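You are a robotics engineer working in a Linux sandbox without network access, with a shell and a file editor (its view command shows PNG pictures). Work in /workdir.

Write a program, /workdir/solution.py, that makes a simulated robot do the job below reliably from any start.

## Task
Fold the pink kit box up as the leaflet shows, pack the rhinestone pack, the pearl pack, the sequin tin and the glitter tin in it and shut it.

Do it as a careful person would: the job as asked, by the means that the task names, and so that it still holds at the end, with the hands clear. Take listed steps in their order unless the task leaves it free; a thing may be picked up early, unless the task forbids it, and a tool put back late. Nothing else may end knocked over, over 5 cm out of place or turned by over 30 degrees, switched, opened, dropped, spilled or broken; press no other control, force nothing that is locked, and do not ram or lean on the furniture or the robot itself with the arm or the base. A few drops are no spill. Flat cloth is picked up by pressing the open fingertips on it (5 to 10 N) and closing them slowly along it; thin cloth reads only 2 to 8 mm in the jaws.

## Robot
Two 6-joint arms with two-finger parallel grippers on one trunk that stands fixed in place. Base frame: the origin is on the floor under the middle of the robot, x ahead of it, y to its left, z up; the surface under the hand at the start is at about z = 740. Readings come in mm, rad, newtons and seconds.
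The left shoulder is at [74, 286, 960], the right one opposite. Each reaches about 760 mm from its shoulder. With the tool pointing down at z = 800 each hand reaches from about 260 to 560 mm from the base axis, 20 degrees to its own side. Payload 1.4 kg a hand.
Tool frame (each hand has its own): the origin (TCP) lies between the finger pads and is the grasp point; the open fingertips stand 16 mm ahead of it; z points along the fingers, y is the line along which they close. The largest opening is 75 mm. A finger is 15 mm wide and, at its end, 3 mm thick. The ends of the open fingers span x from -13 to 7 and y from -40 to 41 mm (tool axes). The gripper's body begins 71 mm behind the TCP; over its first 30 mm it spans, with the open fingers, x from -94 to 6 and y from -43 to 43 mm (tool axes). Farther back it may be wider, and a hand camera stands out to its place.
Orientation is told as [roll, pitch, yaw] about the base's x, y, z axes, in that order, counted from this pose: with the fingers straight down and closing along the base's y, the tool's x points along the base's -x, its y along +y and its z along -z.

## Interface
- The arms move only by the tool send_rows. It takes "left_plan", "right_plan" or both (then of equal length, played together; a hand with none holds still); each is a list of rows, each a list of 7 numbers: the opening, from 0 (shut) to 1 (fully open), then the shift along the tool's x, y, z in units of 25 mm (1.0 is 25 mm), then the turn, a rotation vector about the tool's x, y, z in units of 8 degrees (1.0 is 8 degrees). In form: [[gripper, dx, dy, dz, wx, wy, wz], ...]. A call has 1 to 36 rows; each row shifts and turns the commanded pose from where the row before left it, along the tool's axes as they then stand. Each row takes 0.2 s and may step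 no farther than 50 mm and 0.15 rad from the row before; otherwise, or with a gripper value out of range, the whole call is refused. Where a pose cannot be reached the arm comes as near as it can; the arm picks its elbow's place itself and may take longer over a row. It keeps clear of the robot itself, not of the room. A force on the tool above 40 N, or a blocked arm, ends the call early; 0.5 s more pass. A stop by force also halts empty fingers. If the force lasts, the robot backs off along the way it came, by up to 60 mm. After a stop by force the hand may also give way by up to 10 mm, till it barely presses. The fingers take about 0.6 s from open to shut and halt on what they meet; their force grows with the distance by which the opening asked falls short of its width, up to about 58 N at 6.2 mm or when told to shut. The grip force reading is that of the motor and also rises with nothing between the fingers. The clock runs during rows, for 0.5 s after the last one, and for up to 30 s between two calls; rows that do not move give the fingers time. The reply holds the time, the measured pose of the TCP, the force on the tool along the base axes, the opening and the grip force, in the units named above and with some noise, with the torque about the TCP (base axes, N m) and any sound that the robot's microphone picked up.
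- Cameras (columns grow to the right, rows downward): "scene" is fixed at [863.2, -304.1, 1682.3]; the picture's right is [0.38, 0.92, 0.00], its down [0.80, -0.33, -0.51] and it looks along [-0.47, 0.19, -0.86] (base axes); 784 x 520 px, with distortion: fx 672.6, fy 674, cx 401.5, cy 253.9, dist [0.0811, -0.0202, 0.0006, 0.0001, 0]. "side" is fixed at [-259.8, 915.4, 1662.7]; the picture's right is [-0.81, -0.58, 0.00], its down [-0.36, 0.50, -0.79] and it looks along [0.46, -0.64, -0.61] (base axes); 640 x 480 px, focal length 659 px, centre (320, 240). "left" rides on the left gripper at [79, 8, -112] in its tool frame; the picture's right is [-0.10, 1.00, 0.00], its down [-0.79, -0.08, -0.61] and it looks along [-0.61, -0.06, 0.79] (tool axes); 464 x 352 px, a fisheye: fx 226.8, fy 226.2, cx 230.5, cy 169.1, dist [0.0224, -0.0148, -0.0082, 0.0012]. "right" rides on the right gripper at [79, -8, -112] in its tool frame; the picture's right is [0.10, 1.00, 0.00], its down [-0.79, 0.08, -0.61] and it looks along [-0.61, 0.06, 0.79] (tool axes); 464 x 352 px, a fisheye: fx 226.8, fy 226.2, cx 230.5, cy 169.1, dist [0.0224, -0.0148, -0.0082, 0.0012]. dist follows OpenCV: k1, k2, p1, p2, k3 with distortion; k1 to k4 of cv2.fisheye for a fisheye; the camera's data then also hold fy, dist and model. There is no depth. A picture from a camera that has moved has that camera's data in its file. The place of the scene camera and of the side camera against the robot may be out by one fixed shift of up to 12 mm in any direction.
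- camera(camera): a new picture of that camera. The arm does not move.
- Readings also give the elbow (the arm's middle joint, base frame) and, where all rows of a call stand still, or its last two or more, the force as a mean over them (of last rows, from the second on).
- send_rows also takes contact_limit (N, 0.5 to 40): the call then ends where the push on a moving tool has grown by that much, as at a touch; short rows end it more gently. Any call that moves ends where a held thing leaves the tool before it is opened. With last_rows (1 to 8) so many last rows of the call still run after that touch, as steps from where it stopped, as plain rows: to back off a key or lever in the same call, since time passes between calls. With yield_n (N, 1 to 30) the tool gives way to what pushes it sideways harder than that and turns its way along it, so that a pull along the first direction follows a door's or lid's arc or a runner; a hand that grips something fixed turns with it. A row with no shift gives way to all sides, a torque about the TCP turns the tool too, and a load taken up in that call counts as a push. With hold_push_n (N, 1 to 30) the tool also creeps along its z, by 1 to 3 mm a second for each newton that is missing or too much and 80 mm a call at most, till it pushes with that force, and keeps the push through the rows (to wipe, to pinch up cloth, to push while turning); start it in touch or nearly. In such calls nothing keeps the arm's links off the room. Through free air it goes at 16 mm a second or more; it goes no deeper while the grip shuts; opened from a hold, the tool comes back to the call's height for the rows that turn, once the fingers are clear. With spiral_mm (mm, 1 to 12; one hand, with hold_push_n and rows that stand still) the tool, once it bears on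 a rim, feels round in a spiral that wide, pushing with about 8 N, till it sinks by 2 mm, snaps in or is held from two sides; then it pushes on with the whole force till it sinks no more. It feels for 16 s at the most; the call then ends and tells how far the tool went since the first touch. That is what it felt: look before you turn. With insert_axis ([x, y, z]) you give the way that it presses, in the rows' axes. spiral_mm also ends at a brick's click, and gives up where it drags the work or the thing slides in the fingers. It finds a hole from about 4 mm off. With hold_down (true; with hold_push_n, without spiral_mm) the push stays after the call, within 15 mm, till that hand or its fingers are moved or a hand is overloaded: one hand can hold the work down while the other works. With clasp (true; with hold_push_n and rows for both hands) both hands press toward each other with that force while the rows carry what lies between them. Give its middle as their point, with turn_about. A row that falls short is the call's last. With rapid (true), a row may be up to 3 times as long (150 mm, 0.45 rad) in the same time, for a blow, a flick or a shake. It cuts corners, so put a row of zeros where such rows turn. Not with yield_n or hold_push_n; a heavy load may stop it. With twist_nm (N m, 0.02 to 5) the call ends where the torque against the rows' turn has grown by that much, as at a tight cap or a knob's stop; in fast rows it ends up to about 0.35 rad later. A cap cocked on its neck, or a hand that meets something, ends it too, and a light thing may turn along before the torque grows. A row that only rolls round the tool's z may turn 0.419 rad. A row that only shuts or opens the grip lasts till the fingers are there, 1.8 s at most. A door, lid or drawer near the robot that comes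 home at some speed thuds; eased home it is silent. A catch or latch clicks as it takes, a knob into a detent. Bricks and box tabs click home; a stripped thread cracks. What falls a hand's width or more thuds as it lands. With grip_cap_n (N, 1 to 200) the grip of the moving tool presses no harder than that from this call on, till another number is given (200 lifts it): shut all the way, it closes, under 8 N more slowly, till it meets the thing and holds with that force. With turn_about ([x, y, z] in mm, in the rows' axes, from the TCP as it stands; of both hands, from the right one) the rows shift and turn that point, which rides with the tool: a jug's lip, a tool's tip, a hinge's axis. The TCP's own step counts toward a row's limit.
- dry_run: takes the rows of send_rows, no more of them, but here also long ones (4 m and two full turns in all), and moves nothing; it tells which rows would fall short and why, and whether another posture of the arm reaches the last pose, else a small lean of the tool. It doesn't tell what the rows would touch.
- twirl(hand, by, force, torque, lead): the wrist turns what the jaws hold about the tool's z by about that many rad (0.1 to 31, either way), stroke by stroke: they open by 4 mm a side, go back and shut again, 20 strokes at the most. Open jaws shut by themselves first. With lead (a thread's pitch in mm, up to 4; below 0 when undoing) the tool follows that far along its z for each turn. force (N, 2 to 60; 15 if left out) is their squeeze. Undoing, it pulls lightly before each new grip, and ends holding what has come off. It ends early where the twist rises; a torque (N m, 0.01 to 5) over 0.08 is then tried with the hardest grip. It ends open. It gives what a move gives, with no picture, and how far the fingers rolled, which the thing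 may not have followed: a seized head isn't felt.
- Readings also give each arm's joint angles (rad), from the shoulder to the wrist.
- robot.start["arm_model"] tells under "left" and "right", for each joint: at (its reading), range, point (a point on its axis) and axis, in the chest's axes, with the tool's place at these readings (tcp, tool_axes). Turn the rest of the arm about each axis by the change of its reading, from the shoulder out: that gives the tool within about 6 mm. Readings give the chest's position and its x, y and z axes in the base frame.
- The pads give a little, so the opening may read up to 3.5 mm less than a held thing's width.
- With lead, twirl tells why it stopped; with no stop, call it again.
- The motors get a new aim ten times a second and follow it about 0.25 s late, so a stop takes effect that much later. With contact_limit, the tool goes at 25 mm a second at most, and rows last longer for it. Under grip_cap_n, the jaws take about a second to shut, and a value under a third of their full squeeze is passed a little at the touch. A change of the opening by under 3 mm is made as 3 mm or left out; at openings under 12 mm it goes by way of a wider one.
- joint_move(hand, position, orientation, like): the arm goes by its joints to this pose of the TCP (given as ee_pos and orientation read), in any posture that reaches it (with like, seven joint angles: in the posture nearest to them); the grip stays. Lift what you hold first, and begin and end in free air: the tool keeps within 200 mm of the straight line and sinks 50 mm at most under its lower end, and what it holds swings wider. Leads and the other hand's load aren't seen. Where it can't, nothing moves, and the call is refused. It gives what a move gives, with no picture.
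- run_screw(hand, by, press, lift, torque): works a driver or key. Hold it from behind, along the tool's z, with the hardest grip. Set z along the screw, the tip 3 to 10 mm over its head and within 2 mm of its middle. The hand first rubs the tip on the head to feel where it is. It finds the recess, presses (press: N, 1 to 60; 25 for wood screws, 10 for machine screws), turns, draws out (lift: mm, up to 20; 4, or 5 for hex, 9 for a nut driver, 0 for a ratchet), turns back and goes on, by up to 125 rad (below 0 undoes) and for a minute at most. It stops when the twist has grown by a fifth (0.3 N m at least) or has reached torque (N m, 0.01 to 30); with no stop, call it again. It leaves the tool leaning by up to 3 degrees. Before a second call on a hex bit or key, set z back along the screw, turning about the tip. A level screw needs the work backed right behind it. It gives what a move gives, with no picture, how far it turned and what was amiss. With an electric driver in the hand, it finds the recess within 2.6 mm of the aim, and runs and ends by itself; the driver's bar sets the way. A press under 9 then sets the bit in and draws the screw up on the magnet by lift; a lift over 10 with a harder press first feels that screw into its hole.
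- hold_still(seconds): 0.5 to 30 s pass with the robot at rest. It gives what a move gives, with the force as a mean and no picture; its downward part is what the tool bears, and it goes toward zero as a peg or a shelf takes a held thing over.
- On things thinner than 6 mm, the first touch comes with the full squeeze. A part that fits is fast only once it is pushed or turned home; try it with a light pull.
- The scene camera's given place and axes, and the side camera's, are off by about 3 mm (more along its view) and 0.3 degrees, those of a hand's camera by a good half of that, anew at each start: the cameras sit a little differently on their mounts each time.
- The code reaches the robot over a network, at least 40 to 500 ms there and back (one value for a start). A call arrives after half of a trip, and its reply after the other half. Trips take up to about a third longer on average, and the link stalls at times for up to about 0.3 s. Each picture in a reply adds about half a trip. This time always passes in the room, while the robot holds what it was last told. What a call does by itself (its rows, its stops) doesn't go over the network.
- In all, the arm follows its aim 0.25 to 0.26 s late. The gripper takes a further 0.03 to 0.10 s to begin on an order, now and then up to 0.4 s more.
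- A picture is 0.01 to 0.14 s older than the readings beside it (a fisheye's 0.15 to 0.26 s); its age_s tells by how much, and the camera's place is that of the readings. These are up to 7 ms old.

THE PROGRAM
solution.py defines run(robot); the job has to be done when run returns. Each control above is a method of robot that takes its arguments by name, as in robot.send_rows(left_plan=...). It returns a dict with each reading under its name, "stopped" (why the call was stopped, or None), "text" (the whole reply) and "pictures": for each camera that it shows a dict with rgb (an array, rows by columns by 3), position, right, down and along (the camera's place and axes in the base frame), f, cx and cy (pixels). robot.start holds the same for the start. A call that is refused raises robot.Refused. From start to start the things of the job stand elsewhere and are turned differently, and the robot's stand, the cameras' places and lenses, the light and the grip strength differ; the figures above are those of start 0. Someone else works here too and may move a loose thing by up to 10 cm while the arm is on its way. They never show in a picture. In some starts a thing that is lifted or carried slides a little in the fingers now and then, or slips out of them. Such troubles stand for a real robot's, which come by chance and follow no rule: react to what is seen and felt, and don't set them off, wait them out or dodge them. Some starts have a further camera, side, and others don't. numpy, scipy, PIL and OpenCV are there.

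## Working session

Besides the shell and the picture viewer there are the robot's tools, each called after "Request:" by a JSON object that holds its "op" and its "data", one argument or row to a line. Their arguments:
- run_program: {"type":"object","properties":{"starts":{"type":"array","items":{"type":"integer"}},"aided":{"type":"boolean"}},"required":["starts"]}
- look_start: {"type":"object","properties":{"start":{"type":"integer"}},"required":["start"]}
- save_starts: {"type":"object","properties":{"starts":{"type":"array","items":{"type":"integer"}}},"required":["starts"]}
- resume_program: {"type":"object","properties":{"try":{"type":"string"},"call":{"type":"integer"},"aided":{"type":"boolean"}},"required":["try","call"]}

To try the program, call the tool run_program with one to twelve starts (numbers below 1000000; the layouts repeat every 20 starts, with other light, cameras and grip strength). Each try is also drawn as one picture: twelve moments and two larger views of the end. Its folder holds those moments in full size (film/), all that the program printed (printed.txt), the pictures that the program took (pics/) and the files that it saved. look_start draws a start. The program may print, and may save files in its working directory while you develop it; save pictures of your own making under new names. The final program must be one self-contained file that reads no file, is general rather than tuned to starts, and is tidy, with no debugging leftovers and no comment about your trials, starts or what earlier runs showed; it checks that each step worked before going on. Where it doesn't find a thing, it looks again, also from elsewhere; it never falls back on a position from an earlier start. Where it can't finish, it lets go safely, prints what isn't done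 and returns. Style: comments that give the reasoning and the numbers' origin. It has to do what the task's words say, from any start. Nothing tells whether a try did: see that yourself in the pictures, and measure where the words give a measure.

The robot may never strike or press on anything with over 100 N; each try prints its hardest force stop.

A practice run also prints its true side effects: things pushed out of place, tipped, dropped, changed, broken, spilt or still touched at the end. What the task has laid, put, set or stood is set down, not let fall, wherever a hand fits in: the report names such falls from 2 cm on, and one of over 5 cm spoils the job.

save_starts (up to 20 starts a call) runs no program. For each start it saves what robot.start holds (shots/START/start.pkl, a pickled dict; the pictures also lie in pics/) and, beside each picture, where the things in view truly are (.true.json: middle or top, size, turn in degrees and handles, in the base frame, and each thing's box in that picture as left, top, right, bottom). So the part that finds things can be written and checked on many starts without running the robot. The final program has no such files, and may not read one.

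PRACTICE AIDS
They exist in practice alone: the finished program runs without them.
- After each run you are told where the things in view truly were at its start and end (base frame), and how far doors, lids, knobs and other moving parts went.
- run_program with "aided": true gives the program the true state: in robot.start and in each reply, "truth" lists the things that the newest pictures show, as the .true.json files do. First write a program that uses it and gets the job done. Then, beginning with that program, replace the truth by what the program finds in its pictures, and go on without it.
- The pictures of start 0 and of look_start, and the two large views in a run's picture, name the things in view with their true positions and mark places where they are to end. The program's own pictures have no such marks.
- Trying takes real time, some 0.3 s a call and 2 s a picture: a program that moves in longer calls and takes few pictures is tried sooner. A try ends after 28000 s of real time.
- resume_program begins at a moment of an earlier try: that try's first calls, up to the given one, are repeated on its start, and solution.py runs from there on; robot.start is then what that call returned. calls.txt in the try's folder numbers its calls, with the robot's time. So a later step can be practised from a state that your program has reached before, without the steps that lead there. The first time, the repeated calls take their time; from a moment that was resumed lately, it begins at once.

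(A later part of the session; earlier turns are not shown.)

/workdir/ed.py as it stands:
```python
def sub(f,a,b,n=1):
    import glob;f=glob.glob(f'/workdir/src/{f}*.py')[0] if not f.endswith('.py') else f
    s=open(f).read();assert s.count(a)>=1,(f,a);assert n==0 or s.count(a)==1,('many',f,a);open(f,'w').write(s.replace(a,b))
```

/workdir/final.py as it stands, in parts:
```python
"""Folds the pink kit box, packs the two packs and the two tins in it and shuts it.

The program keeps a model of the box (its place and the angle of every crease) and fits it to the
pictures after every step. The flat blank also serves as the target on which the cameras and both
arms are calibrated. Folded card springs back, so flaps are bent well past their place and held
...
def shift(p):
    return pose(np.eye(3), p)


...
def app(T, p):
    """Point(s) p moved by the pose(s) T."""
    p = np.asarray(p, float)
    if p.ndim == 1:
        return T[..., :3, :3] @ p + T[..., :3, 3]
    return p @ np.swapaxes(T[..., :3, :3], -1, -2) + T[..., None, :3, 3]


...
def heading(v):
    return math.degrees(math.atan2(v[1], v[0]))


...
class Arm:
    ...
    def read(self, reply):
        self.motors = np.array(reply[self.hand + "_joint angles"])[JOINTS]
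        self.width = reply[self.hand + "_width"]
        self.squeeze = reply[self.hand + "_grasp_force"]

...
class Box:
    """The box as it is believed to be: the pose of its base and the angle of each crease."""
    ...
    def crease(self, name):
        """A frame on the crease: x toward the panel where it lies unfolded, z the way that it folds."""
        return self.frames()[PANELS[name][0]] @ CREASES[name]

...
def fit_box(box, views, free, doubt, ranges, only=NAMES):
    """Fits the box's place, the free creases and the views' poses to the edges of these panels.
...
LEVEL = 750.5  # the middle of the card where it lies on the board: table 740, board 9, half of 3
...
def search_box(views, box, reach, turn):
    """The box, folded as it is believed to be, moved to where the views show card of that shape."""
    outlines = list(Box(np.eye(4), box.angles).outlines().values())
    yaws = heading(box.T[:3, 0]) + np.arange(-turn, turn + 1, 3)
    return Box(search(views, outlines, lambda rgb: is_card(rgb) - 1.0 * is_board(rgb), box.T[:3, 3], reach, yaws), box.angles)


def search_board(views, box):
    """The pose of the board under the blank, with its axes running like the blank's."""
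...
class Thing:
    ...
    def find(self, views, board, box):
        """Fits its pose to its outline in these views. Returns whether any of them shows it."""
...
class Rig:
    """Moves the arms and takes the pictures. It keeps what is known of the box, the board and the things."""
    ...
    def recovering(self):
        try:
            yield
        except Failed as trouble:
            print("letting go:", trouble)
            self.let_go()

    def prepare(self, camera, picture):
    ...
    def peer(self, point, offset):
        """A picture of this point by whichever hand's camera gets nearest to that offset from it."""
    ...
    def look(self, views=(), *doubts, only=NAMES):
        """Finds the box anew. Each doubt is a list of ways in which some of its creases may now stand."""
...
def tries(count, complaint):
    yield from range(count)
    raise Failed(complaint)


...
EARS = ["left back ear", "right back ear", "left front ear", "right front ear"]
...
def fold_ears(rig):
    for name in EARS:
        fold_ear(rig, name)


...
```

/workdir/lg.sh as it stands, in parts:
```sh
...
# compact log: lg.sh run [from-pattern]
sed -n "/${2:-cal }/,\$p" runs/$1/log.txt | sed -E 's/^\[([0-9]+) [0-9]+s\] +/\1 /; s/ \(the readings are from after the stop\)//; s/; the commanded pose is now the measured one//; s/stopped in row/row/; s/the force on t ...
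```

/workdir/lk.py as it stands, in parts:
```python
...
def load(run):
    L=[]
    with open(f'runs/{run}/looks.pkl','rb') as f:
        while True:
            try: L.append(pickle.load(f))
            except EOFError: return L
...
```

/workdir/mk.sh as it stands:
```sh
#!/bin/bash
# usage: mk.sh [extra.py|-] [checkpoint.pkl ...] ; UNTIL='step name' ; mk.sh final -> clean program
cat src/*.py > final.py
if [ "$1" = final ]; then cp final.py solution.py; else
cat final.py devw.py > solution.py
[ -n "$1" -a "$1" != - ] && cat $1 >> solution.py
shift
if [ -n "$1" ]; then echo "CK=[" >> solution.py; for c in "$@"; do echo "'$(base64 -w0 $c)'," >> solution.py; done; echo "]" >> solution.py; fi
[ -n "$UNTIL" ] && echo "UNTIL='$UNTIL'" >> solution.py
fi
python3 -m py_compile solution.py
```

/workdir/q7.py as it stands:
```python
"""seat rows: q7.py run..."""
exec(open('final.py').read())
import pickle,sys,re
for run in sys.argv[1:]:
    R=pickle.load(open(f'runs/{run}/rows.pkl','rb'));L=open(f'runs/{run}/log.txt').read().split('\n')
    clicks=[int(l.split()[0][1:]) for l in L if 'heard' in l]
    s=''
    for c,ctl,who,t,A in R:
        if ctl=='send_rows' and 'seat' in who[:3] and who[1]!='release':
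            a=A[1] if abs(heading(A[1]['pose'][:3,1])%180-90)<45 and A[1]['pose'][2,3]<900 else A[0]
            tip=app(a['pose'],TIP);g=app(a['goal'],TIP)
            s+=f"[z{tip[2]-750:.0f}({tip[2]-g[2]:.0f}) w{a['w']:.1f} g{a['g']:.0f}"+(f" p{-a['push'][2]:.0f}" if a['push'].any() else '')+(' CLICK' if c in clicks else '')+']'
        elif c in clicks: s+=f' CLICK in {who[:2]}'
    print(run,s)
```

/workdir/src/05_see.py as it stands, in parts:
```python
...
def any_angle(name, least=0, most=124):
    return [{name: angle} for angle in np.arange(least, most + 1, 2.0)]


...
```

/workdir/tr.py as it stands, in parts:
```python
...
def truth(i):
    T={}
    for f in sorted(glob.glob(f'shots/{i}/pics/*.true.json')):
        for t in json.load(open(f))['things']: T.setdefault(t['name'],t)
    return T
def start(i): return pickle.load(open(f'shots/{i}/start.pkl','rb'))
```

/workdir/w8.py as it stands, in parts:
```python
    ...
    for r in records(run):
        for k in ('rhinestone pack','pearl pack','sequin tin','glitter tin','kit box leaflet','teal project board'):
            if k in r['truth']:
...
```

View /workdir/runs/079_start84/film.png

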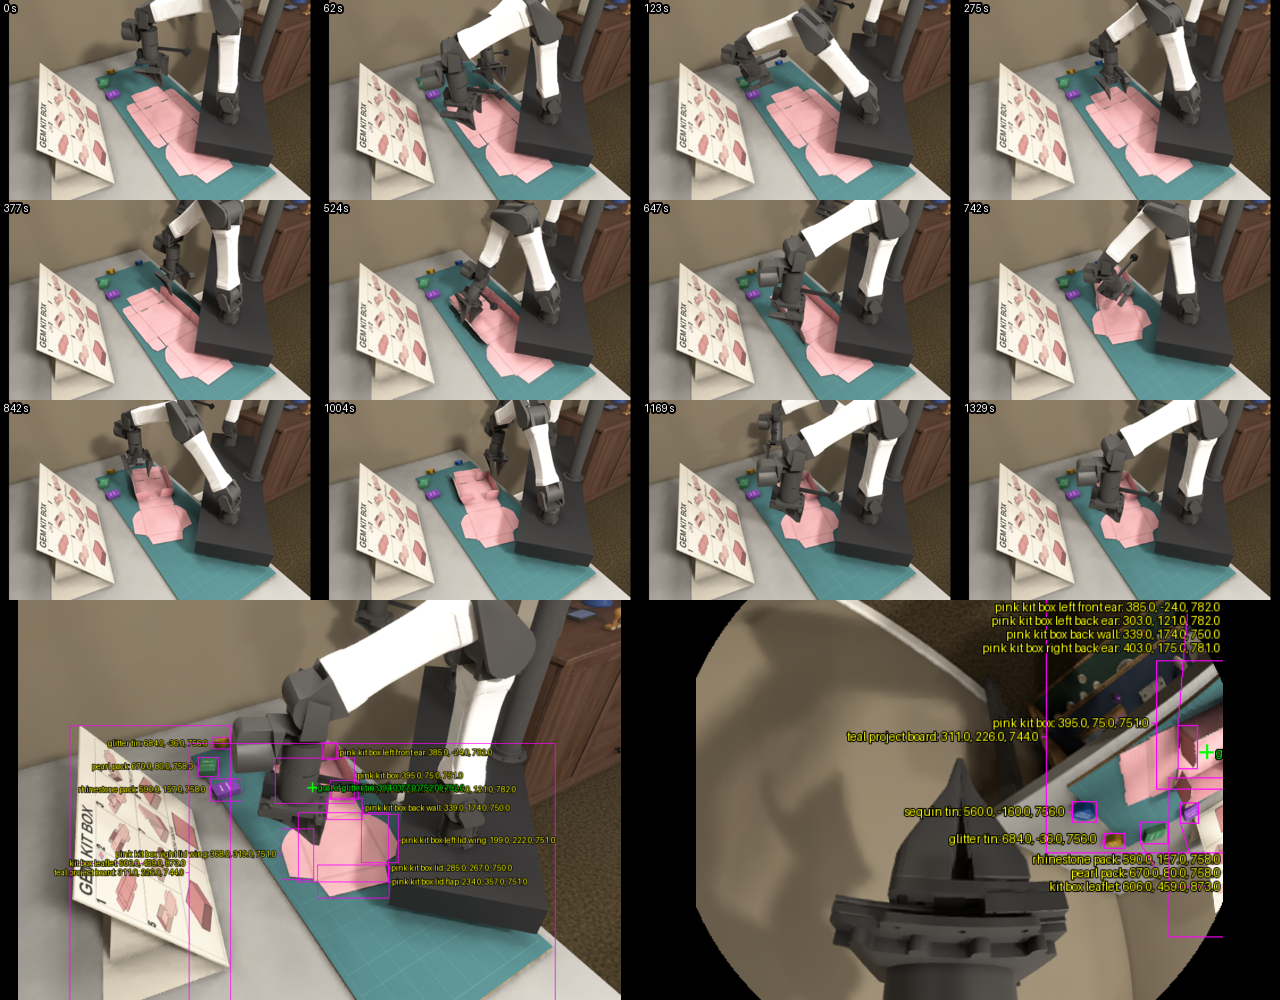

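```bash
cd /workdir && python3 - <<'E'
from ed import sub
sub('07', '''        self.box = Box(fitted.T, box.angles | {name: max(0.0, fitted.angles[name]) for name in named})
''', '''        # The board keeps all but the ears from bending backward.
        self.box = Box(fitted.T, box.angles | {name: max(-25.0 * name.endswith("ear"), fitted.angles[name]) for name in named})
''')
sub('11', '''    for tried in tries(7, f"the {name} does not stay in"):''', '''    for tried in tries(9, f"the {name} does not stay in"):''')
sub('11', '''                point = app(rig.box.crease(name), [0, 0, 20])
                rig.look([rig.peer(point, 220 * Z + 60 * rig.box.crease(name)[:3, 0])], any_angle(side, 50, 96), any_angle(name))
''', '''                F = rig.box.crease(name)
                rig.look([rig.peer(app(F, [0, 0, 20]), 220 * Z + 60 * F[:3, 0])], any_angle(side, 50, 96), any_angle(name, -20))
''')
sub('11', '''def fold_ears(rig):
''', '''def fold_ears(rig):
    with rig.recovering():  # the ears met the flat walls as the sides were bent over, and may now point outward
        rig.look([rig.peer(rig.box.T[:3, 3], 290 * Z)], *[any_angle(name, -20, 10) for name in EARS])
''')
sub('11', "np.linspace(box.angles[name] - 16, peak, 12))", "np.linspace(box.angles[name] - 17, peak, 12))")
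E
./mk.sh; for r in 78 79 98 81 82 83; do echo == $r; grep -v "^\[[0-9]* [0-9]*s\] \(L[0-9]\| pinch\| plan\|drag\|find\|MARK\|LAG\)" runs/079_start$r/log.txt | cut -c1-190 | sed 's/; the commanded pose is now the measured one//'; done; python3 q7.py 079_start78 079_start79 079_start98 079_start81 079_start82 079_start83 | cut -c1-500
```

```text
== 78
[115 191s] cal  21 3 4 3 2 2 3 1 2 2 2 5 6 4 3 2 2 1 1 2 1 1 off [-4.  2.] ['scene', 'side']
[484 1172s] STOP stopped in row 4 (right hand): the held thing left the tool @ move<over<lock_front<run
[488 1178s] STOP stopped in row 4 (right hand): the held thing left the tool @ move<over<lock_front<run
[502 1204s] heard click, click @ 
[930 2202s] ALL DONE
== 79
[130 197s] cal  20 1 4 2 x 1 2 2 2 2 x 0 2 6 5 6 3 x 4 2 3 1 2 2 2 off [-3. -9.] ['scene', 'side']
[496 1114s] STOP stopped in row 4 (right hand): the held thing left the tool @ move<over<lock_front<run
[505 1128s] heard click, click @ 
[552 1227s] STOP stopped in row 4 (left hand): the held thing left the tool @ fold<fold_<raise_flap<run
[554 1228s] letting go: stopped in row 4 (left hand): the held thing left the tool
[689 1479s] STOP stopped in row 3 (left hand): the held thing left the tool @ lift<fold<fold_<raise_flap
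[962 2076s] ALL DONE
== 98
[115 191s] cal  10 8 3 1 2 2 2 2 1 1 2 12 6 8 3 2 1 1 0 2 1 1 off [  2. -10.] ['scene', 'side']
[210 375s] STOP stopped in row 8 (left hand): the force on the tool passed its limit at 40 N (the readings are from after the stop) @ bend_over<fo
[492 1186s] STOP stopped in row 4 (right hand): the held thing left the tool @ move<over<lock_front<run
[501 1201s] heard click, click @ 
[675 1562s] STOP stopped in row 8 (left hand): the held thing left the tool @ bend_over<fold<fold_<raise_flap
[830 1890s] STOP stopped in row 5 (left hand): the arm was blocked (hand on something outside) @ bend_over<fold<fold_<raise_flap
[983 2280s] ALL DONE
== 81
[115 159s] cal  11 2 2 2 1 1 2 1 3 1 0 11 7 4 2 5 3 1 1 2 0 1 off [-6. -1.] ['scene', 'side']
[125 176s] STOP stopped in row 23 (left hand): the force on the tool passed its limit at 40 N (the readings are from after the stop) @ lift<fold<f
[187 289s] STOP stopped in row 6 (left hand): the force on the tool passed its limit at 40 N (the readings are from after the stop) @ fold<fold_<r
[189 291s] letting go: stopped in row 6 (left hand): the force on the tool passed its limit at 40 N (the readings are from after the stop)
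[534 1191s] STOP stopped in row 4 (right hand): the held thing left the tool @ move<over<lock_front<run
[535 1192s] STOP stopped (right hand): the held thing left the tool @ play<move<over<lock_front
[543 1205s] heard click, click @ 
[589 1294s] STOP stopped in row 5 (left hand): the held thing left the tool @ lift<fold<fold_<raise_flap
[978 2111s] ALL DONE
== 82
[120 188s] cal  17 2 5 1 3 1 3 1 1 2 1 5 9 4 3 4 2 3 2 x 3 1 1 off [-6. -9.] ['scene', 'side']
[227 444s] letting go: the left arm does not reach [418. 143. 775.]
[497 1239s] STOP stopped in row 4 (right hand): the held thing left the tool @ move<over<lock_front<run
[506 1255s] heard click, click @ 
[564 1377s] STOP stopped in row 3 (left hand): the force on the tool passed its limit at 40 N (the readings are from after the stop) @ lift<fold<f
[803 1861s] STOP stopped in row 4 (left hand): the held thing left the tool @ lift<fold<fold_<raise_flap
[900 2091s] letting go: the sequin tin was missed
[989 2329s] ALL DONE
== 83
[115 157s] cal  10 5 3 1 2 1 1 1 2 2 1 7 3 5 4 2 1 2 2 1 2 1 off [7. 1.] ['scene', 'side']
[173 261s] STOP stopped in row 9 (left hand): the force on the tool passed its limit at 40 N (the readings are from after the stop) @ bend_over<fo
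[500 1129s] heard click, click @ 
[795 1672s] STOP stopped in row 5 (left hand): the arm was blocked (hand on something outside) @ bend_over<fold<fold_<raise_flap
[935 2001s] ALL DONE
079_start78 [z25(-1) w14.1 g0][z36(-2) w14.1 g0][z36(-3) w9.0 g28][z27(5) w9.0 g30 p26][z32(5) w14.1 g0][z37(-2) w14.1 g0][z38(-0) w9.0 g14][z29(7) w9.2 g15 p22 CLICK]
079_start79 [z20(-6) w14.2 g1][z29(-10) w14.2 g2][z30(-9) w8.5 g48][z-1(-23) w9.2 g10 p26 CLICK]
079_start98 [z27(-1) w14.5 g0][z37(-3) w14.5 g0][z38(-2) w9.2 g12][z10(-14) w9.2 g10 p19 CLICK]
079_start81 [z27(-1) w13.9 g0][z37(-3) w13.9 g0][z39(-1) w8.9 g18][z26(2) w9.2 g20 p26 CLICK]
079_start82 [z27(-1) w13.7 g0][z36(-3) w13.7 g0][z37(-3) w9.1 g16][z23(-1) w9.5 g18 p24 CLICK]
079_start83 [z24(-2) w14.1 g2][z31(-8) w14.1 g2][z32(-7) w9.9 g9][z15(-8) w10.4 g13 p16][z24(-2) w14.3 g2][z31(-7) w14.3 g2][z32(-6) w10.6 g11][z13(-9) w10.9 g13 p18][z23(-4) w14.1 g0][z36(-2) w14.1 g0][z36(-2) w9.2 g16][z-1(-23) w9.5 g10 p24 CLICK]
```

```bash
cd /workdir && sed -n 1,200p src/06_find.py; ls *.py | tr '\n' ' '
```

```text
# ---------------------------------------------------------------- finding things

LEVEL = 750.5  # the middle of the card where it lies on the board: table 740, board 9, half of 3
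BOARD = np.array([170, 440])  # half the board's sides


def search(views, outlines, evidence, around, reach, yaws, cell=4):
    """The level pose near a point at which these outlines best cover the evidence, with none round them."""
    rim = 6  # cells
    k = math.ceil((max(np.linalg.norm(p, axis=1).max() for p in outlines) * 1.2) / cell) + rim
    m = math.ceil(reach / cell)
    y, x = grid(*[cell * np.arange(-k - m, k + m + 1)] * 2)
    around = np.r_[around[:2], LEVEL]
    points, side = around + np.column_stack([x, y, 0 * x]), 2 * (k + m) + 1
    maps = [(evidence(view.colours(view.project(points).reshape(side, side, 2)))
             * view.sees(points).reshape(side, side)).astype("f4") for view in views]
    best = -np.inf, None
    for yaw in yaws:
        score = 0
        for view, found in zip(views, maps):
            eye, shape = view.T[:3, 3] - around, np.zeros((2 * k + 1,) * 2, "f4")
            for p in (outline @ rot(Z, yaw).T for outline in outlines):
                p = eye + (p - eye) * (eye[2] / np.maximum(eye[2] - p[:, 2:], 20))  # as it shows on the plane
                cv2.fillPoly(shape, [np.int32((p[:, :2] / cell + k) * 16)], 1.0, shift=4)
            ring = cv2.dilate(shape, np.ones((2 * rim + 1,) * 2)) - shape
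            score = score + cv2.matchTemplate(found, shape / shape.sum() - ring / ring.sum(), cv2.TM_CCORR)
        if score.max() > best[0]:
            j, i = np.unravel_index(score.argmax(), score.shape)
            best = score.max(), pose(rot(Z, yaw), around + cell * np.array([i - m, j - m, 0]))
    return best[1]


def search_box(views, box, reach, turn):
    """The box, folded as it is believed to be, moved to where the views show card of that shape."""
    outlines = list(Box(np.eye(4), box.angles).outlines().values())
    yaws = heading(box.T[:3, 0]) + np.arange(-turn, turn + 1, 3)
    return Box(search(views, outlines, lambda rgb: is_card(rgb) - 1.0 * is_board(rgb), box.T[:3, 3], reach, yaws), box.angles)


def search_board(views, box):
    """The pose of the board under the blank, with its axes running like the blank's."""
    outline = np.array([[-1, -1, 0], [1, -1, 0], [1, 1, 0], [-1, 1, 0]]) * np.r_[BOARD, 0]
    T = box.T
    for reach, turns, cell in ((200, np.arange(-30, 31, 2), 6), (12, np.arange(-2, 2.1, 0.5), 2.5)):
        T = search(views, [outline], lambda rgb: 2.0 * is_board(rgb) + is_card(rgb) - 1, T[:3, 3], reach,
                   heading(T[:3, 0]) + turns, cell)
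    return T


def inside(board, points):
    """How far these points lie inside the board's edge."""
    return (BOARD - np.abs(app(inv(board), points)[..., :2])).min(-1)


class Thing:
    """A pack or a tin, 18 mm high. T is the pose of its middle where it was last seen."""

    WAYS = np.array([polar(1, angle) for angle in range(0, 360, 15)])

    def __init__(self, name, half, hues, least_saturation):
        self.name, self.half, self.hues, self.least_saturation = name, np.array(half), hues, least_saturation
        self.round = half[0] == half[1]
        rim = self.half * (self.WAYS if self.round else self.WAYS / np.abs(self.WAYS).max(1, keepdims=True))
        self.corners = np.array([[x, y, z] for x, y in rim for z in (-9, 9)])
        self.T = self.in_box = None  # in_box: its pose in the box's frame, once it is packed

    def place(self, box):
        return self.T if self.in_box is None else box.T @ self.in_box

    def balls(self):
        """Two balls that cover it."""
        return app(self.T, np.outer([-1, 1], np.diff(self.half) * Y)), np.full(2, 23 if self.round else 27)

    def room(self, box, middles, radii):
        """How far these balls stay from it."""
        p = np.abs(app(inv(self.place(box)), middles))
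        beside = (np.hypot(p[..., 0], p[..., 1]) - self.half[0] if self.round
                  else np.linalg.norm(np.maximum(p[..., :2] - self.half, 0), axis=-1))
        return (np.hypot(np.maximum(beside, 0), np.maximum(p[..., 2] - 9, 0)) - radii).min(-1)

    def patch(self, view, board):
        """The best patch of its colour and about its size, on or near the board: merit, outline and place."""
        hue, saturation, value = hue_saturation_value(view.smooth)
        teal = hue[is_board(view.smooth)]
        # Green and blue lie next to the board's teal, which shifts with the light.
        other = np.abs(hue - (np.median(teal) if len(teal) > 3000 else 180)) > 19
        mask = (hue > self.hues[0]) & (hue < self.hues[1]) & other & (saturation > self.least_saturation) & (value > 0.08)
        mask = cv2.morphologyEx(np.uint8(mask), cv2.MORPH_OPEN, np.ones((3, 3)))
        mask = cv2.morphologyEx(mask, cv2.MORPH_CLOSE, np.ones((5, 5)))  # across the print
        patches = []
        for contour in cv2.findContours(mask, cv2.RETR_EXTERNAL, cv2.CHAIN_APPROX_NONE)[0]:
            area, outline = cv2.contourArea(contour), contour[:, 0].astype(float)
            if area > 60:
                middle = view.on_plane(outline.mean(0), LEVEL + 7.5)[0]
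                u, v, _ = app(inv(board), middle)
                share = area / cv2.contourArea(cv2.convexHull(view.project(middle + self.corners).astype("f4")))
                # The table ends just short of the board on the robot's side, and the floor there is brown.
                if 0.3 < share < 1.5 and -185 < u < BOARD[0] + 120 and abs(v) < BOARD[1] + 200:
                    solid = area / cv2.contourArea(cv2.convexHull(contour))
                    patches.append((area * min(share, 1 / share) * solid, outline, middle))
        return max(patches, key=lambda patch: patch[0], default=None)

    def find(self, views, board, box):
        """Fits its pose to its outline in these views. Returns whether any of them shows it."""
        sights = [(view, *patch) for view in views if (patch := self.patch(view, board))]
        if not sights:
            return False
        middle = max(sights, key=lambda sight: sight[1])[3]
        sights = [(view, (outline @ self.WAYS.T).max(0)) for view, _, outline, at in sights if np.linalg.norm(at - middle) < 45]
        # It lies flat on the box's floor, the board or the table, or else it leans on the board's edge.
        in_box, depth = (np.abs(app(inv(box.T), middle)[:2]) < 80).all(), inside(board, middle)
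        middle[2] = LEVEL + (10.5 if in_box else 7.5 if depth > 10 else -1.5 if depth < -45 else 4)
        spread = np.array([4, 0.15, 0.15]) if -45 <= depth <= 10 else np.array([0.5, 0.01, 0.01])

        def placed(x):
            return pose(expm([x[4], x[5], 0]) @ spin(2, x[2]), middle + x[[0, 1, 3]])

        def misfit(x, shown):
            corners = app(placed(x), self.corners)
            reaches = [(view.project(corners) @ self.WAYS.T).max(0) - reach for view, reach in sights]
            return np.r_[np.concatenate(reaches) * shown / 2, x[3:] / spread]

        def solve(x, shown):
            return least_squares(misfit, x, args=(shown,), loss="soft_l1", f_scale=0.7,
                                 x_scale=np.r_[5, 5, 0.2, spread], max_nfev=25)

        yaws = [0] if self.round else np.radians([0, 45, 90, 135])
        x = min((solve([0, 0, yaw, 0, 0, 0], 1) for yaw in yaws), key=lambda fit: fit.cost).x
        corners, frames = app(placed(x), self.corners), list(box.frames().values())
        shown = [view.sees(corners, frames)[(view.project(corners) @ self.WAYS.T).argmax(0)] for view, _ in sights]
        self.T = placed(solve(x, 0.1 + 0.9 * np.concatenate(shown)).x)
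        return True


def kit():
    return [Thing("rhinestone pack", (21, 30), (248, 322), 0.3),  # purple
            Thing("pearl pack", (21, 30), (85, 165), 0.25),  # green
            Thing("sequin tin", (22.5, 22.5), (200, 245), 0.42),  # blue
            Thing("glitter tin", (22.5, 22.5), (24, 64), 0.5)]  # gold


a1.py a10.py a11.py a2.py a3.py a4.py a5.py a6.py a7.py a8.py a9.py arm.py arm_old.py b1.py b2.py b3.py b4.py b5.py box.py cam.py camc.py dev.py dev0.py dev2.py dev3.py dev4.py devw.py e1.py e10.py e11.py e12.py e13.py e14.py e15.py e16.py e17.py e18.py e19.py e2.py e20.py e21.py e3.py e30.py e31.py e4.py e5.py e6.py e7.py e8.py e9.py ea.py ed.py f0.py f1.py f2.py f3.py f4.py f5.py f6.py f7.py f8.py final.py flat.py geo.py head.py jl.py kin.py lib.py lib0.py lk.py lv.py mock.py mock2.py mock3.py old.py p1.py p2.py p3.py pn.py probe.py ps.py pv.py q1.py q10.py q11.py q12.py q2.py q3.py q4.py q5.py q6.py q7.py q9.py rf.py rl.py ro.py rw.py see.py sh.py solution.py t1.py t2.py t3.py t4.py t5.py tab.py tr.py vt.py w1.py w2.py w3.py w4.py w5.py w6.py w7.py w8.py x1.py x2.py x3.py x4.py 
```

Request:
{"op": "save_starts", "data": {
  "starts": [1020,1021,1022,1023,1024,1025,1026,1027,1028,1029,1030,1031,1032,1033,1034,1035,1036,1037,1038,1039]
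}}

```text
shots/1020: start.pkl, pics/000_scene.true.json, pics/000_right.true.json, pics/000_left.true.json, pics/000_side.true.json
shots/1021: start.pkl, pics/000_scene.true.json, pics/000_right.true.json, pics/000_left.true.json, pics/000_side.true.json
shots/1022: start.pkl, pics/000_scene.true.json, pics/000_right.true.json, pics/000_left.true.json, pics/000_side.true.json
shots/1023: start.pkl, pics/000_scene.true.json, pics/000_right.true.json, pics/000_left.true.json, pics/000_side.true.json
shots/1024: start.pkl, pics/000_scene.true.json, pics/000_right.true.json, pics/000_left.true.json, pics/000_side.true.json
shots/1025: start.pkl, pics/000_scene.true.json, pics/000_right.true.json, pics/000_left.true.json, pics/000_side.true.json
shots/1026: start.pkl, pics/000_scene.true.json, pics/000_right.true.json, pics/000_left.true.json, pics/000_side.true.json
shots/1027: start.pkl, pics/000_scene.true.json, pics/000_right.true.json, pics/000_left.true.json, pics/000_side.true.json
shots/1028: start.pkl, pics/000_scene.true.json, pics/000_right.true.json, pics/000_left.true.json, pics/000_side.true.json
shots/1029: start.pkl, pics/000_scene.true.json, pics/000_right.true.json, pics/000_left.true.json, pics/000_side.true.json
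shots/1030: start.pkl, pics/000_scene.true.json, pics/000_right.true.json, pics/000_left.true.json, pics/000_side.true.json
shots/1031: start.pkl, pics/000_scene.true.json, pics/000_right.true.json, pics/000_left.true.json, pics/000_side.true.json
shots/1032: start.pkl, pics/000_scene.true.json, pics/000_right.true.json, pics/000_left.true.json, pics/000_side.true.json
shots/1033: start.pkl, pics/000_scene.true.json, pics/000_right.true.json, pics/000_left.true.json, pics/000_side.true.json
shots/1034: start.pkl, pics/000_scene.true.json, pics/000_right.true.json, pics/000_left.true.json, pics/000_side.true.json
shots/1035: start.pkl, pics/000_scene.true.json, pics/000_right.true.json, pics/000_left.true.json, pics/000_side.true.json
shots/1036: start.pkl, pics/000_scene.true.json, pics/000_right.true.json, pics/000_left.true.json, pics/000_side.true.json
shots/1037: start.pkl, pics/000_scene.true.json, pics/000_right.true.json, pics/000_left.true.json, pics/000_side.true.json
shots/1038: start.pkl, pics/000_scene.true.json, pics/000_right.true.json, pics/000_left.true.json, pics/000_side.true.json
shots/1039: start.pkl, pics/000_scene.true.json, pics/000_right.true.json, pics/000_left.true.json, pics/000_side.true.json
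```

```bash
cd /workdir && cat > q13.py <<'E'
"""start pictures: q13.py gain starts..."""
exec(open('final.py').read())
import pickle,sys,json,types,glob
gain=float(sys.argv[1])
for s in sys.argv[2:]:
    st=pickle.load(open(f'shots/{s}/start.pkl','rb')); truth={}
    for f in glob.glob(f'shots/{s}/pics/*.true.json'):
        d=json.load(open(f))
        for t in (d if isinstance(d,list) else d['things']): truth[t['name']]=t
    for p in st['pictures'].values(): p['rgb']=np.clip(p['rgb'].astype('f4')*gain,0,255).astype('u1')
    out=f'{s}'
    for cams in (['scene','side'],['scene']):
        rig=Rig(types.SimpleNamespace(start=st)); views=[rig.prepare(c,st['pictures'][c]) for c in cams if c in st['pictures']]
        box,share=fit_box(search_box(views,Box(shift([400,100,LEVEL])),300,90),views,[],30,(12,6,3,2))
        t=truth['pink kit box']; off=box.T[:2,3]-t['centre'][:2]; ey=(heading(box.T[:3,0])-t['yaw']+180)%360-180
        board=search_board(views,box); b=truth['teal project board']; eb=board[:2,3]-off-b['centre'][:2]
        bad=[]
        if share<0.62 or np.linalg.norm(off)>18 or abs(ey)>1.5: bad.append(f'box {share:.2f} {off.round()} {ey:.0f}')
        if np.linalg.norm(eb)>8: bad.append(f'board {eb.round()}')
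        for th in rig.things:
            ok=th.find(views,board,box); t=truth.get(th.name)
            if not ok: bad.append(th.name[:5]+' NO')
            elif t and np.linalg.norm(th.T[:2,3]-off-t['centre'][:2])>7: bad.append(f"{th.name[:5]} {(th.T[:2,3]-off-t['centre'][:2]).round()}")
        out+=' | '+', '.join(bad)
    if out.replace('|','').strip()!=str(s): print(out,flush=True)
E
(timeout 560 python3 q13.py 1 $(seq 1000 1039) > o1.txt 2>&1 &) ; timeout 560 python3 q13.py 1.35 $(seq 1000 1039) > o2.txt 2>&1; sleep 3; echo PLAIN; cat o1.txt; echo BRIGHT; cat o2.txt
```

```text
PLAIN
1000 |  | pearl NO, glitt [11.  1.]
1001 |  | pearl NO, sequi NO
1002 | rhine [  2. -11.], glitt NO | rhine [  2. -11.], glitt NO
1003 |  | rhine NO, glitt NO
1005 |  | rhine [ 4. -6.], sequi NO
1007 | glitt [-8. -7.] | box 0.99 [-10. -15.] -0, glitt [-9. -8.]
1013 | rhine [2. 8.] | 
1014 |  | rhine NO
1015 | board [0. 9.] | rhine NO
1016 |  | rhine NO
1017 |  | glitt NO
1018 |  | pearl [2. 7.]
1019 |  | glitt NO
1021 |  | pearl NO, sequi NO
1022 | glitt [ 4. -8.] | glitt [ 4. -8.]
1023 |  | pearl NO
1025 |  | sequi NO, glitt [7. 2.]
1027 | glitt [-4. -6.] | 
1033 |  | board [-2. 46.], rhine NO, sequi NO
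1034 |  | rhine [-3. -7.]
1035 |  | rhine [2. 7.], pearl NO
1038 | rhine [  5. -12.] | rhine NO
1039 |  | board [-5.  8.], pearl [ -3. -27.]
BRIGHT
1000 |  | pearl NO
1001 |  | pearl NO, sequi NO
1002 | rhine [  3. -11.], glitt NO | rhine [  2. -11.], glitt NO
1003 |  | board [22.  2.], rhine NO, glitt NO
1004 | board [13.  4.] | 
1005 |  | sequi NO
1006 |  | board [-4.  8.]
1007 | board [  -2. -163.], sequi NO | box 0.99 [ -9. -16.] -0, sequi NO, glitt [-9. -7.]
1011 |  | board [-6. 14.]
1013 | rhine [1. 9.] | board [0. 8.]
1014 |  | board [-6.  6.], rhine NO, glitt [ 5. -6.]
1015 | pearl [2. 7.] | rhine NO
1016 |  | rhine NO, pearl [-4. 10.]
1017 |  | glitt NO
1018 | pearl [3. 7.] | pearl [2. 8.]
1019 |  | glitt NO
1021 |  | pearl NO, sequi NO
1022 | board [-6.  8.], glitt [ 3. -6.] | board [-6.  8.], glitt [ 4. -6.]
1023 |  | board [20.  5.], pearl NO
1025 |  | sequi NO, glitt [8. 2.]
1027 | glitt [-5. -5.] | 
1030 |  | board [-7.  4.]
1033 |  | board [ 2. 48.], rhine NO, sequi NO
1034 |  | rhine [-3. -7.]
1035 |  | rhine [2. 7.], pearl NO
1038 | rhine [  5. -12.], sequi [-6.  4.] | rhine NO, sequi [-6.  4.]
1039 |  | pearl [ -3. -27.]
```

```bash
cd /workdir && cat mk.sh && wc -l src/*
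```

```text
#!/bin/bash
# usage: mk.sh [extra.py|-] [checkpoint.pkl ...] ; UNTIL='step name' ; mk.sh final -> clean program
cat src/*.py > final.py
if [ "$1" = final ]; then cp final.py solution.py; else
cat final.py devw.py > solution.py
[ -n "$1" -a "$1" != - ] && cat $1 >> solution.py
shift
if [ -n "$1" ]; then echo "CK=[" >> solution.py; for c in "$@"; do echo "'$(base64 -w0 $c)'," >> solution.py; done; echo "]" >> solution.py; fi
[ -n "$UNTIL" ] && echo "UNTIL='$UNTIL'" >> solution.py
fi
python3 -m py_compile solution.py
    19 src/00_head.py
   137 src/01_geo.py
   259 src/02_arm.py
    47 src/03_cam.py
    75 src/04_box.py
   220 src/05_see.py
   141 src/06_find.py
   271 src/07_rig.py
    80 src/08_start.py
   106 src/09_drag.py
   207 src/10_flaps.py
   315 src/11_front.py
   141 src/12_pack.py
   217 src/13_shut.py
  2235 total
```

```bash
cd /workdir && ./mk.sh && cat devw.py && cat lg.sh
```

```text
# ================================================================ development wrapper
import sys, pickle, base64, traceback, time, copy
class Log:
    calls = 0; clock = 0.0; truth = {}; looks = []; n = 0; off = np.eye(4); rows = []; marks = 0; keys = {'clock', 'stopped', 'text', 'pictures', 'truth', 'chest position', 'chest axes'}
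_print = print
def say(*x):
    with open('log.txt', 'a') as f: _print(f"[{Log.calls} {Log.clock:.0f}s]", *x, file=f)
    if str(x[0]).startswith(('GAVE', 'CRASH', 'ALL')): _print(f"[{Log.calls} {Log.clock:.0f}s]", *x)
if __name__ != '__main__': print = say
def sh(n): return ''.join(w[0] for w in n.split()) if n != 'lid' else 'lid'
_call = Rig.call
def _logged(self, control, **k):
    Log.calls += 1
    try: r = _call(self, control, **k)
    except self.robot.Refused as e:
        say('REFUSED', control, str(e)[:160]); raise
    Log.clock = r.get('clock', Log.clock)
    for t in r.get('truth') or []: Log.truth[t['name']] = dict(t, call=Log.calls)
    if r.get('stopped'): say('STOP', str(r['stopped'])[:170], '@', '<'.join(f.name for f in traceback.extract_stack()[-3:-7:-1]))
    if control == 'send_rows' and not r.get('stopped') and max(np.linalg.norm(a.lag()) * (not a.queue) for a in self.arms) > 20:
        say('LAG', *[a.lag().round() for a in self.arms], '<'.join(f.name for f in traceback.extract_stack()[-3:-6:-1]))
    for key in r:
        if key not in Log.keys and any(w in key.lower() for w in ('sound', 'hear', 'click', 'reach')): say(key, str(r[key])[:200], '@', '<'.join(f.name for f in traceback.extract_stack()[-3:-7:-1]) if 'reach' in key else '')
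    if control != 'camera': Log.rows.append((Log.calls, control, [f.name for f in traceback.extract_stack()[-2:-7:-1]], r['clock'],
                     [dict(pose=a.pose, goal=a.goal, w=a.width, g=a.squeeze, push=a.sent[1], f=r[a.hand + '_force'], motors=a.motors, way=a.way) for a in self.arms]))
    return r
Rig.call = _logged
def true_angles(since=0):
    return {n: Log.truth['pink kit box ' + n]['now'] for n in NAMES if 'now' in Log.truth.get('pink kit box ' + n, {}) and Log.truth['pink kit box ' + n]['call'] >= since}
def true_T():
    t = Log.truth.get('pink kit box'); return None if t is None else pose(rot(Z, t['yaw']), t['centre'][:2] + [LEVEL])
def pack_view(v): return dict({k: x for k, x in v.__dict__.items() if k not in ('rgb', 'smooth', 'pinkness')}, jpg=cv2.imencode('.jpg', v.rgb[..., ::-1], [1, 96, cv2.IMWRITE_JPEG_SAMPLING_FACTOR, cv2.IMWRITE_JPEG_SAMPLING_FACTOR_444])[1])
def keep(**d):
    with open('looks.pkl', 'ab') as f: pickle.dump(dict(d, call=Log.calls, truth=dict(Log.truth), off=Log.off), f)
_view = Rig.view; Log.views = []
def view_(self, c):
    v = _view(self, c); v.name = c; v.call = Log.calls; Log.views.append(v); return v
Rig.view = view_
_look = Rig.look
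def look_(self, views=(), *doubts, **k):
    before = self.box; c0 = min([Log.calls] + [v.call for v in views]); n = len(Log.views)
    try: return _look(self, views, *doubts, **k)
    finally:
        named = list(dict.fromkeys(x for ch in doubts for x in ch[0])); ta = true_angles(c0); T = true_T(); Log.n += 1
        keep(kind='look', n=Log.n, views=[pack_view(v) for v in list(views) + Log.views[n:]], before=(before.T, before.angles), after=(self.box.T, self.box.angles), doubts=doubts, k=k)
        Log.views.clear(); who = traceback.extract_stack()[-2].name
        if who != 'calibrate':
            s = f'L{Log.n} {who[:7]} ({self.box.T[0,3]:.0f},{self.box.T[1,3]:.0f},{heading(self.box.T[:3,0]):.0f})'
            if T is not None:
                D = inv(Log.off @ T) @ self.box.T; s += f' e({D[0,3]:.0f},{D[1,3]:.0f},{heading(D[:3,0]):.0f})'
                if Log.truth['pink kit box'].get('tilt', 0) > 1: s += f" TILT{Log.truth['pink kit box']['tilt']}"
            s += ''.join(f' {sh(x)}={self.box.angles[x]:.0f}/{ta.get(x, -1):.0f}' for x in named)
            s += ''.join(f' ({sh(x)} {self.box.angles[x]:.0f}/{a:.0f})' for x, a in ta.items() if x not in named and abs(a - self.box.angles[x]) > 7)
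            say(s)
Rig.look = look_
_find = Thing.find
def find_(self, views, board, box):
    ok = _find(self, views, board, box); t = Log.truth.get(self.name); who = traceback.extract_stack()[-2].name
    keep(kind='find', name=self.name, views=[pack_view(v) for v in views], board=board, before=(box.T, box.angles), T=self.T, ok=ok)
    if who not in ('find_blank', 'bring') or not ok:
        say('find', self.name[:5], who[:6], 'NO' if not ok else f'{self.T[:3,3].round()}' + ('' if not t else f" e{(self.T[:3,3]-app(Log.off,t['centre'])).round()} {(heading(self.T[:3,0])-t['yaw']+90)%180-90:.0f}"))
    return ok
Thing.find = find_
_shoot = shoot
def shoot(rig, arm):
    n = len(arm.shots); was = arm.pose; _shoot(rig, arm); v = Log.views[-1]
    keep(kind='shot', views=[pack_view(v)], before=(rig.box.T, rig.box.angles), ok=len(arm.shots) > n)
    Log.cal = getattr(Log, 'cal', '') + (' %.0f' % gap(was, arm.shots[-1][2])[0] if len(arm.shots) > n else ' x')
_fold = Pinch.fold
def fold_(p, *a):
    a0 = p.angle; c = Log.calls; _fold(p, *a)
    g = [round(r[4][p.arm.side < 0]['g']) for r in Log.rows if r[0] > c]
    say(f' pinch {sh(p.name)} {p.arm.hand[0]} y{p.y:.0f} f{p.flip} r{p.roll} t{p.top}: {a0:.0f}>{p.angle:.0f} g', ','.join(map(str, g[:-1])))
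Pinch.fold = fold_
_drag, _bring = drag, bring
def drag(rig, T): say('drag to (%d,%d,%d)' % (*T[:2, 3], heading(T[:3, 0]))); _drag(rig, T)
def bring(rig, plan, *a, **k):
    w = _bring(rig, plan, *a, **k); f = traceback.extract_stack()[-2].name
    if f != 'raise_flap': say(f' plan {f}: {w.arm.hand[0]} {w.score:.0f}', *[c if isinstance(c, str) else round(c) for c in w.choice], *(w.holder.choice if w.holder else ''))
    return w
def state(rig):
    return dict(arms=[a.__dict__ for a in rig.arms], things=[t.__dict__ for t in rig.things], box=(rig.box.T, rig.box.angles), board=rig.board, eyes=rig.eyes,
                more={k: v for k, v in rig.__dict__.items() if k not in ('robot', 'arms', 'left', 'right', 'things', 'box', 'board', 'eyes', 'holder', 'slips')}, off=Log.off, calls=Log.calls, n=Log.n)
def mark(rig, name):
    with contextlib.suppress(Exception): pickle.dump(dict(state(rig), name=name), open(f'ck_{Log.calls}.pkl', 'wb'))
    say('MARK', name, 'true:', ' '.join(f'{sh(n)}{a:.0f}' for n, a in true_angles().items() if a > 2))
def restore(robot, c):
    rig = Rig.__new__(Rig); rig.robot = robot; rig.arms = rig.left, rig.right = Arm.__new__(Arm), Arm.__new__(Arm); rig.things = kit(); rig.clicks = 0; rig.holder = None; rig.caution = 3; rig.slips = collections.Counter()
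    for o, d in zip(list(rig.arms) + rig.things, c['arms'] + c['things']): o.__dict__.update(d)
    rig.box = Box(*c['box']); rig.board = c['board']; rig.eyes = c['eyes']; rig.__dict__.update(c['more']); Log.off = c['off']; Log.calls = c['calls']; Log.n = c['n']
    return rig
CK = None; UNTIL = None; EXTRA = None
def run(robot):
    c = CK and min((pickle.loads(base64.b64decode(x)) for x in CK), key=lambda c: sum(np.abs(d['motors'] - np.array(robot.start[d['hand'] + '_joint angles'])[JOINTS]).sum() for d in c['arms'])); rig = restore(robot, c) if c else Rig(robot)
    for t in robot.start.get('truth') or []: Log.truth[t['name']] = dict(t, call=0)
    names = [w for w, _ in STEPS]
    try:
        if EXTRA: return EXTRA(rig)
        for what, step in STEPS[names.index(c['name']) if c else 0:]:
            if what != names[0]: mark(rig, what)
            if what == UNTIL: break
            step(rig)
            if what == names[0]:
                if true_T() is not None: Log.off = shift(rig.box.T[:3, 3] - true_T()[:3, 3])
                say('cal', Log.cal, 'off', Log.off[:2, 3].round(), list(rig.eyes))
        else: say('ALL DONE')
    except Failed as trouble:
        say('GAVE UP', trouble); rig.let_go()
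    except Exception:
        say('CRASH ' + ' '.join(f'{f.name}:{f.lineno}' for f in traceback.extract_tb(sys.exc_info()[2])) + ' ' + traceback.format_exc().split(chr(10))[-2])
    finally:
        pickle.dump(Log.rows, open('rows.pkl', 'wb'))
    with contextlib.suppress(Exception): rig.park(*rig.arms)
    with contextlib.suppress(Exception): rig.fixed_views(); mark(rig, 'end')
#!/bin/bash
# compact log: lg.sh run [from-pattern]
sed -n "/${2:-cal }/,\$p" runs/$1/log.txt | sed -E 's/^\[([0-9]+) [0-9]+s\] +/\1 /; s/ \(the readings are from after the stop\)//; s/; the commanded pose is now the measured one//; s/stopped in row/row/; s/the force on the tool passed its limit at/FORCE/; s/the held thing left the tool/LEFT/; s/ e\(-?[01],-?[01],-?[01]\)//; s/ L[0-9]+ / /; s/ inspect / /; s/ pinch / /' | awk '{ if ($0 ~ /^[0-9]+ (l|r)(s|lw|f) [lr] y/) printf "%s", $0" => "; else print }' | sed -E 's/=> [0-9]+ /=> /' | cut -c1-${W:-170}
```

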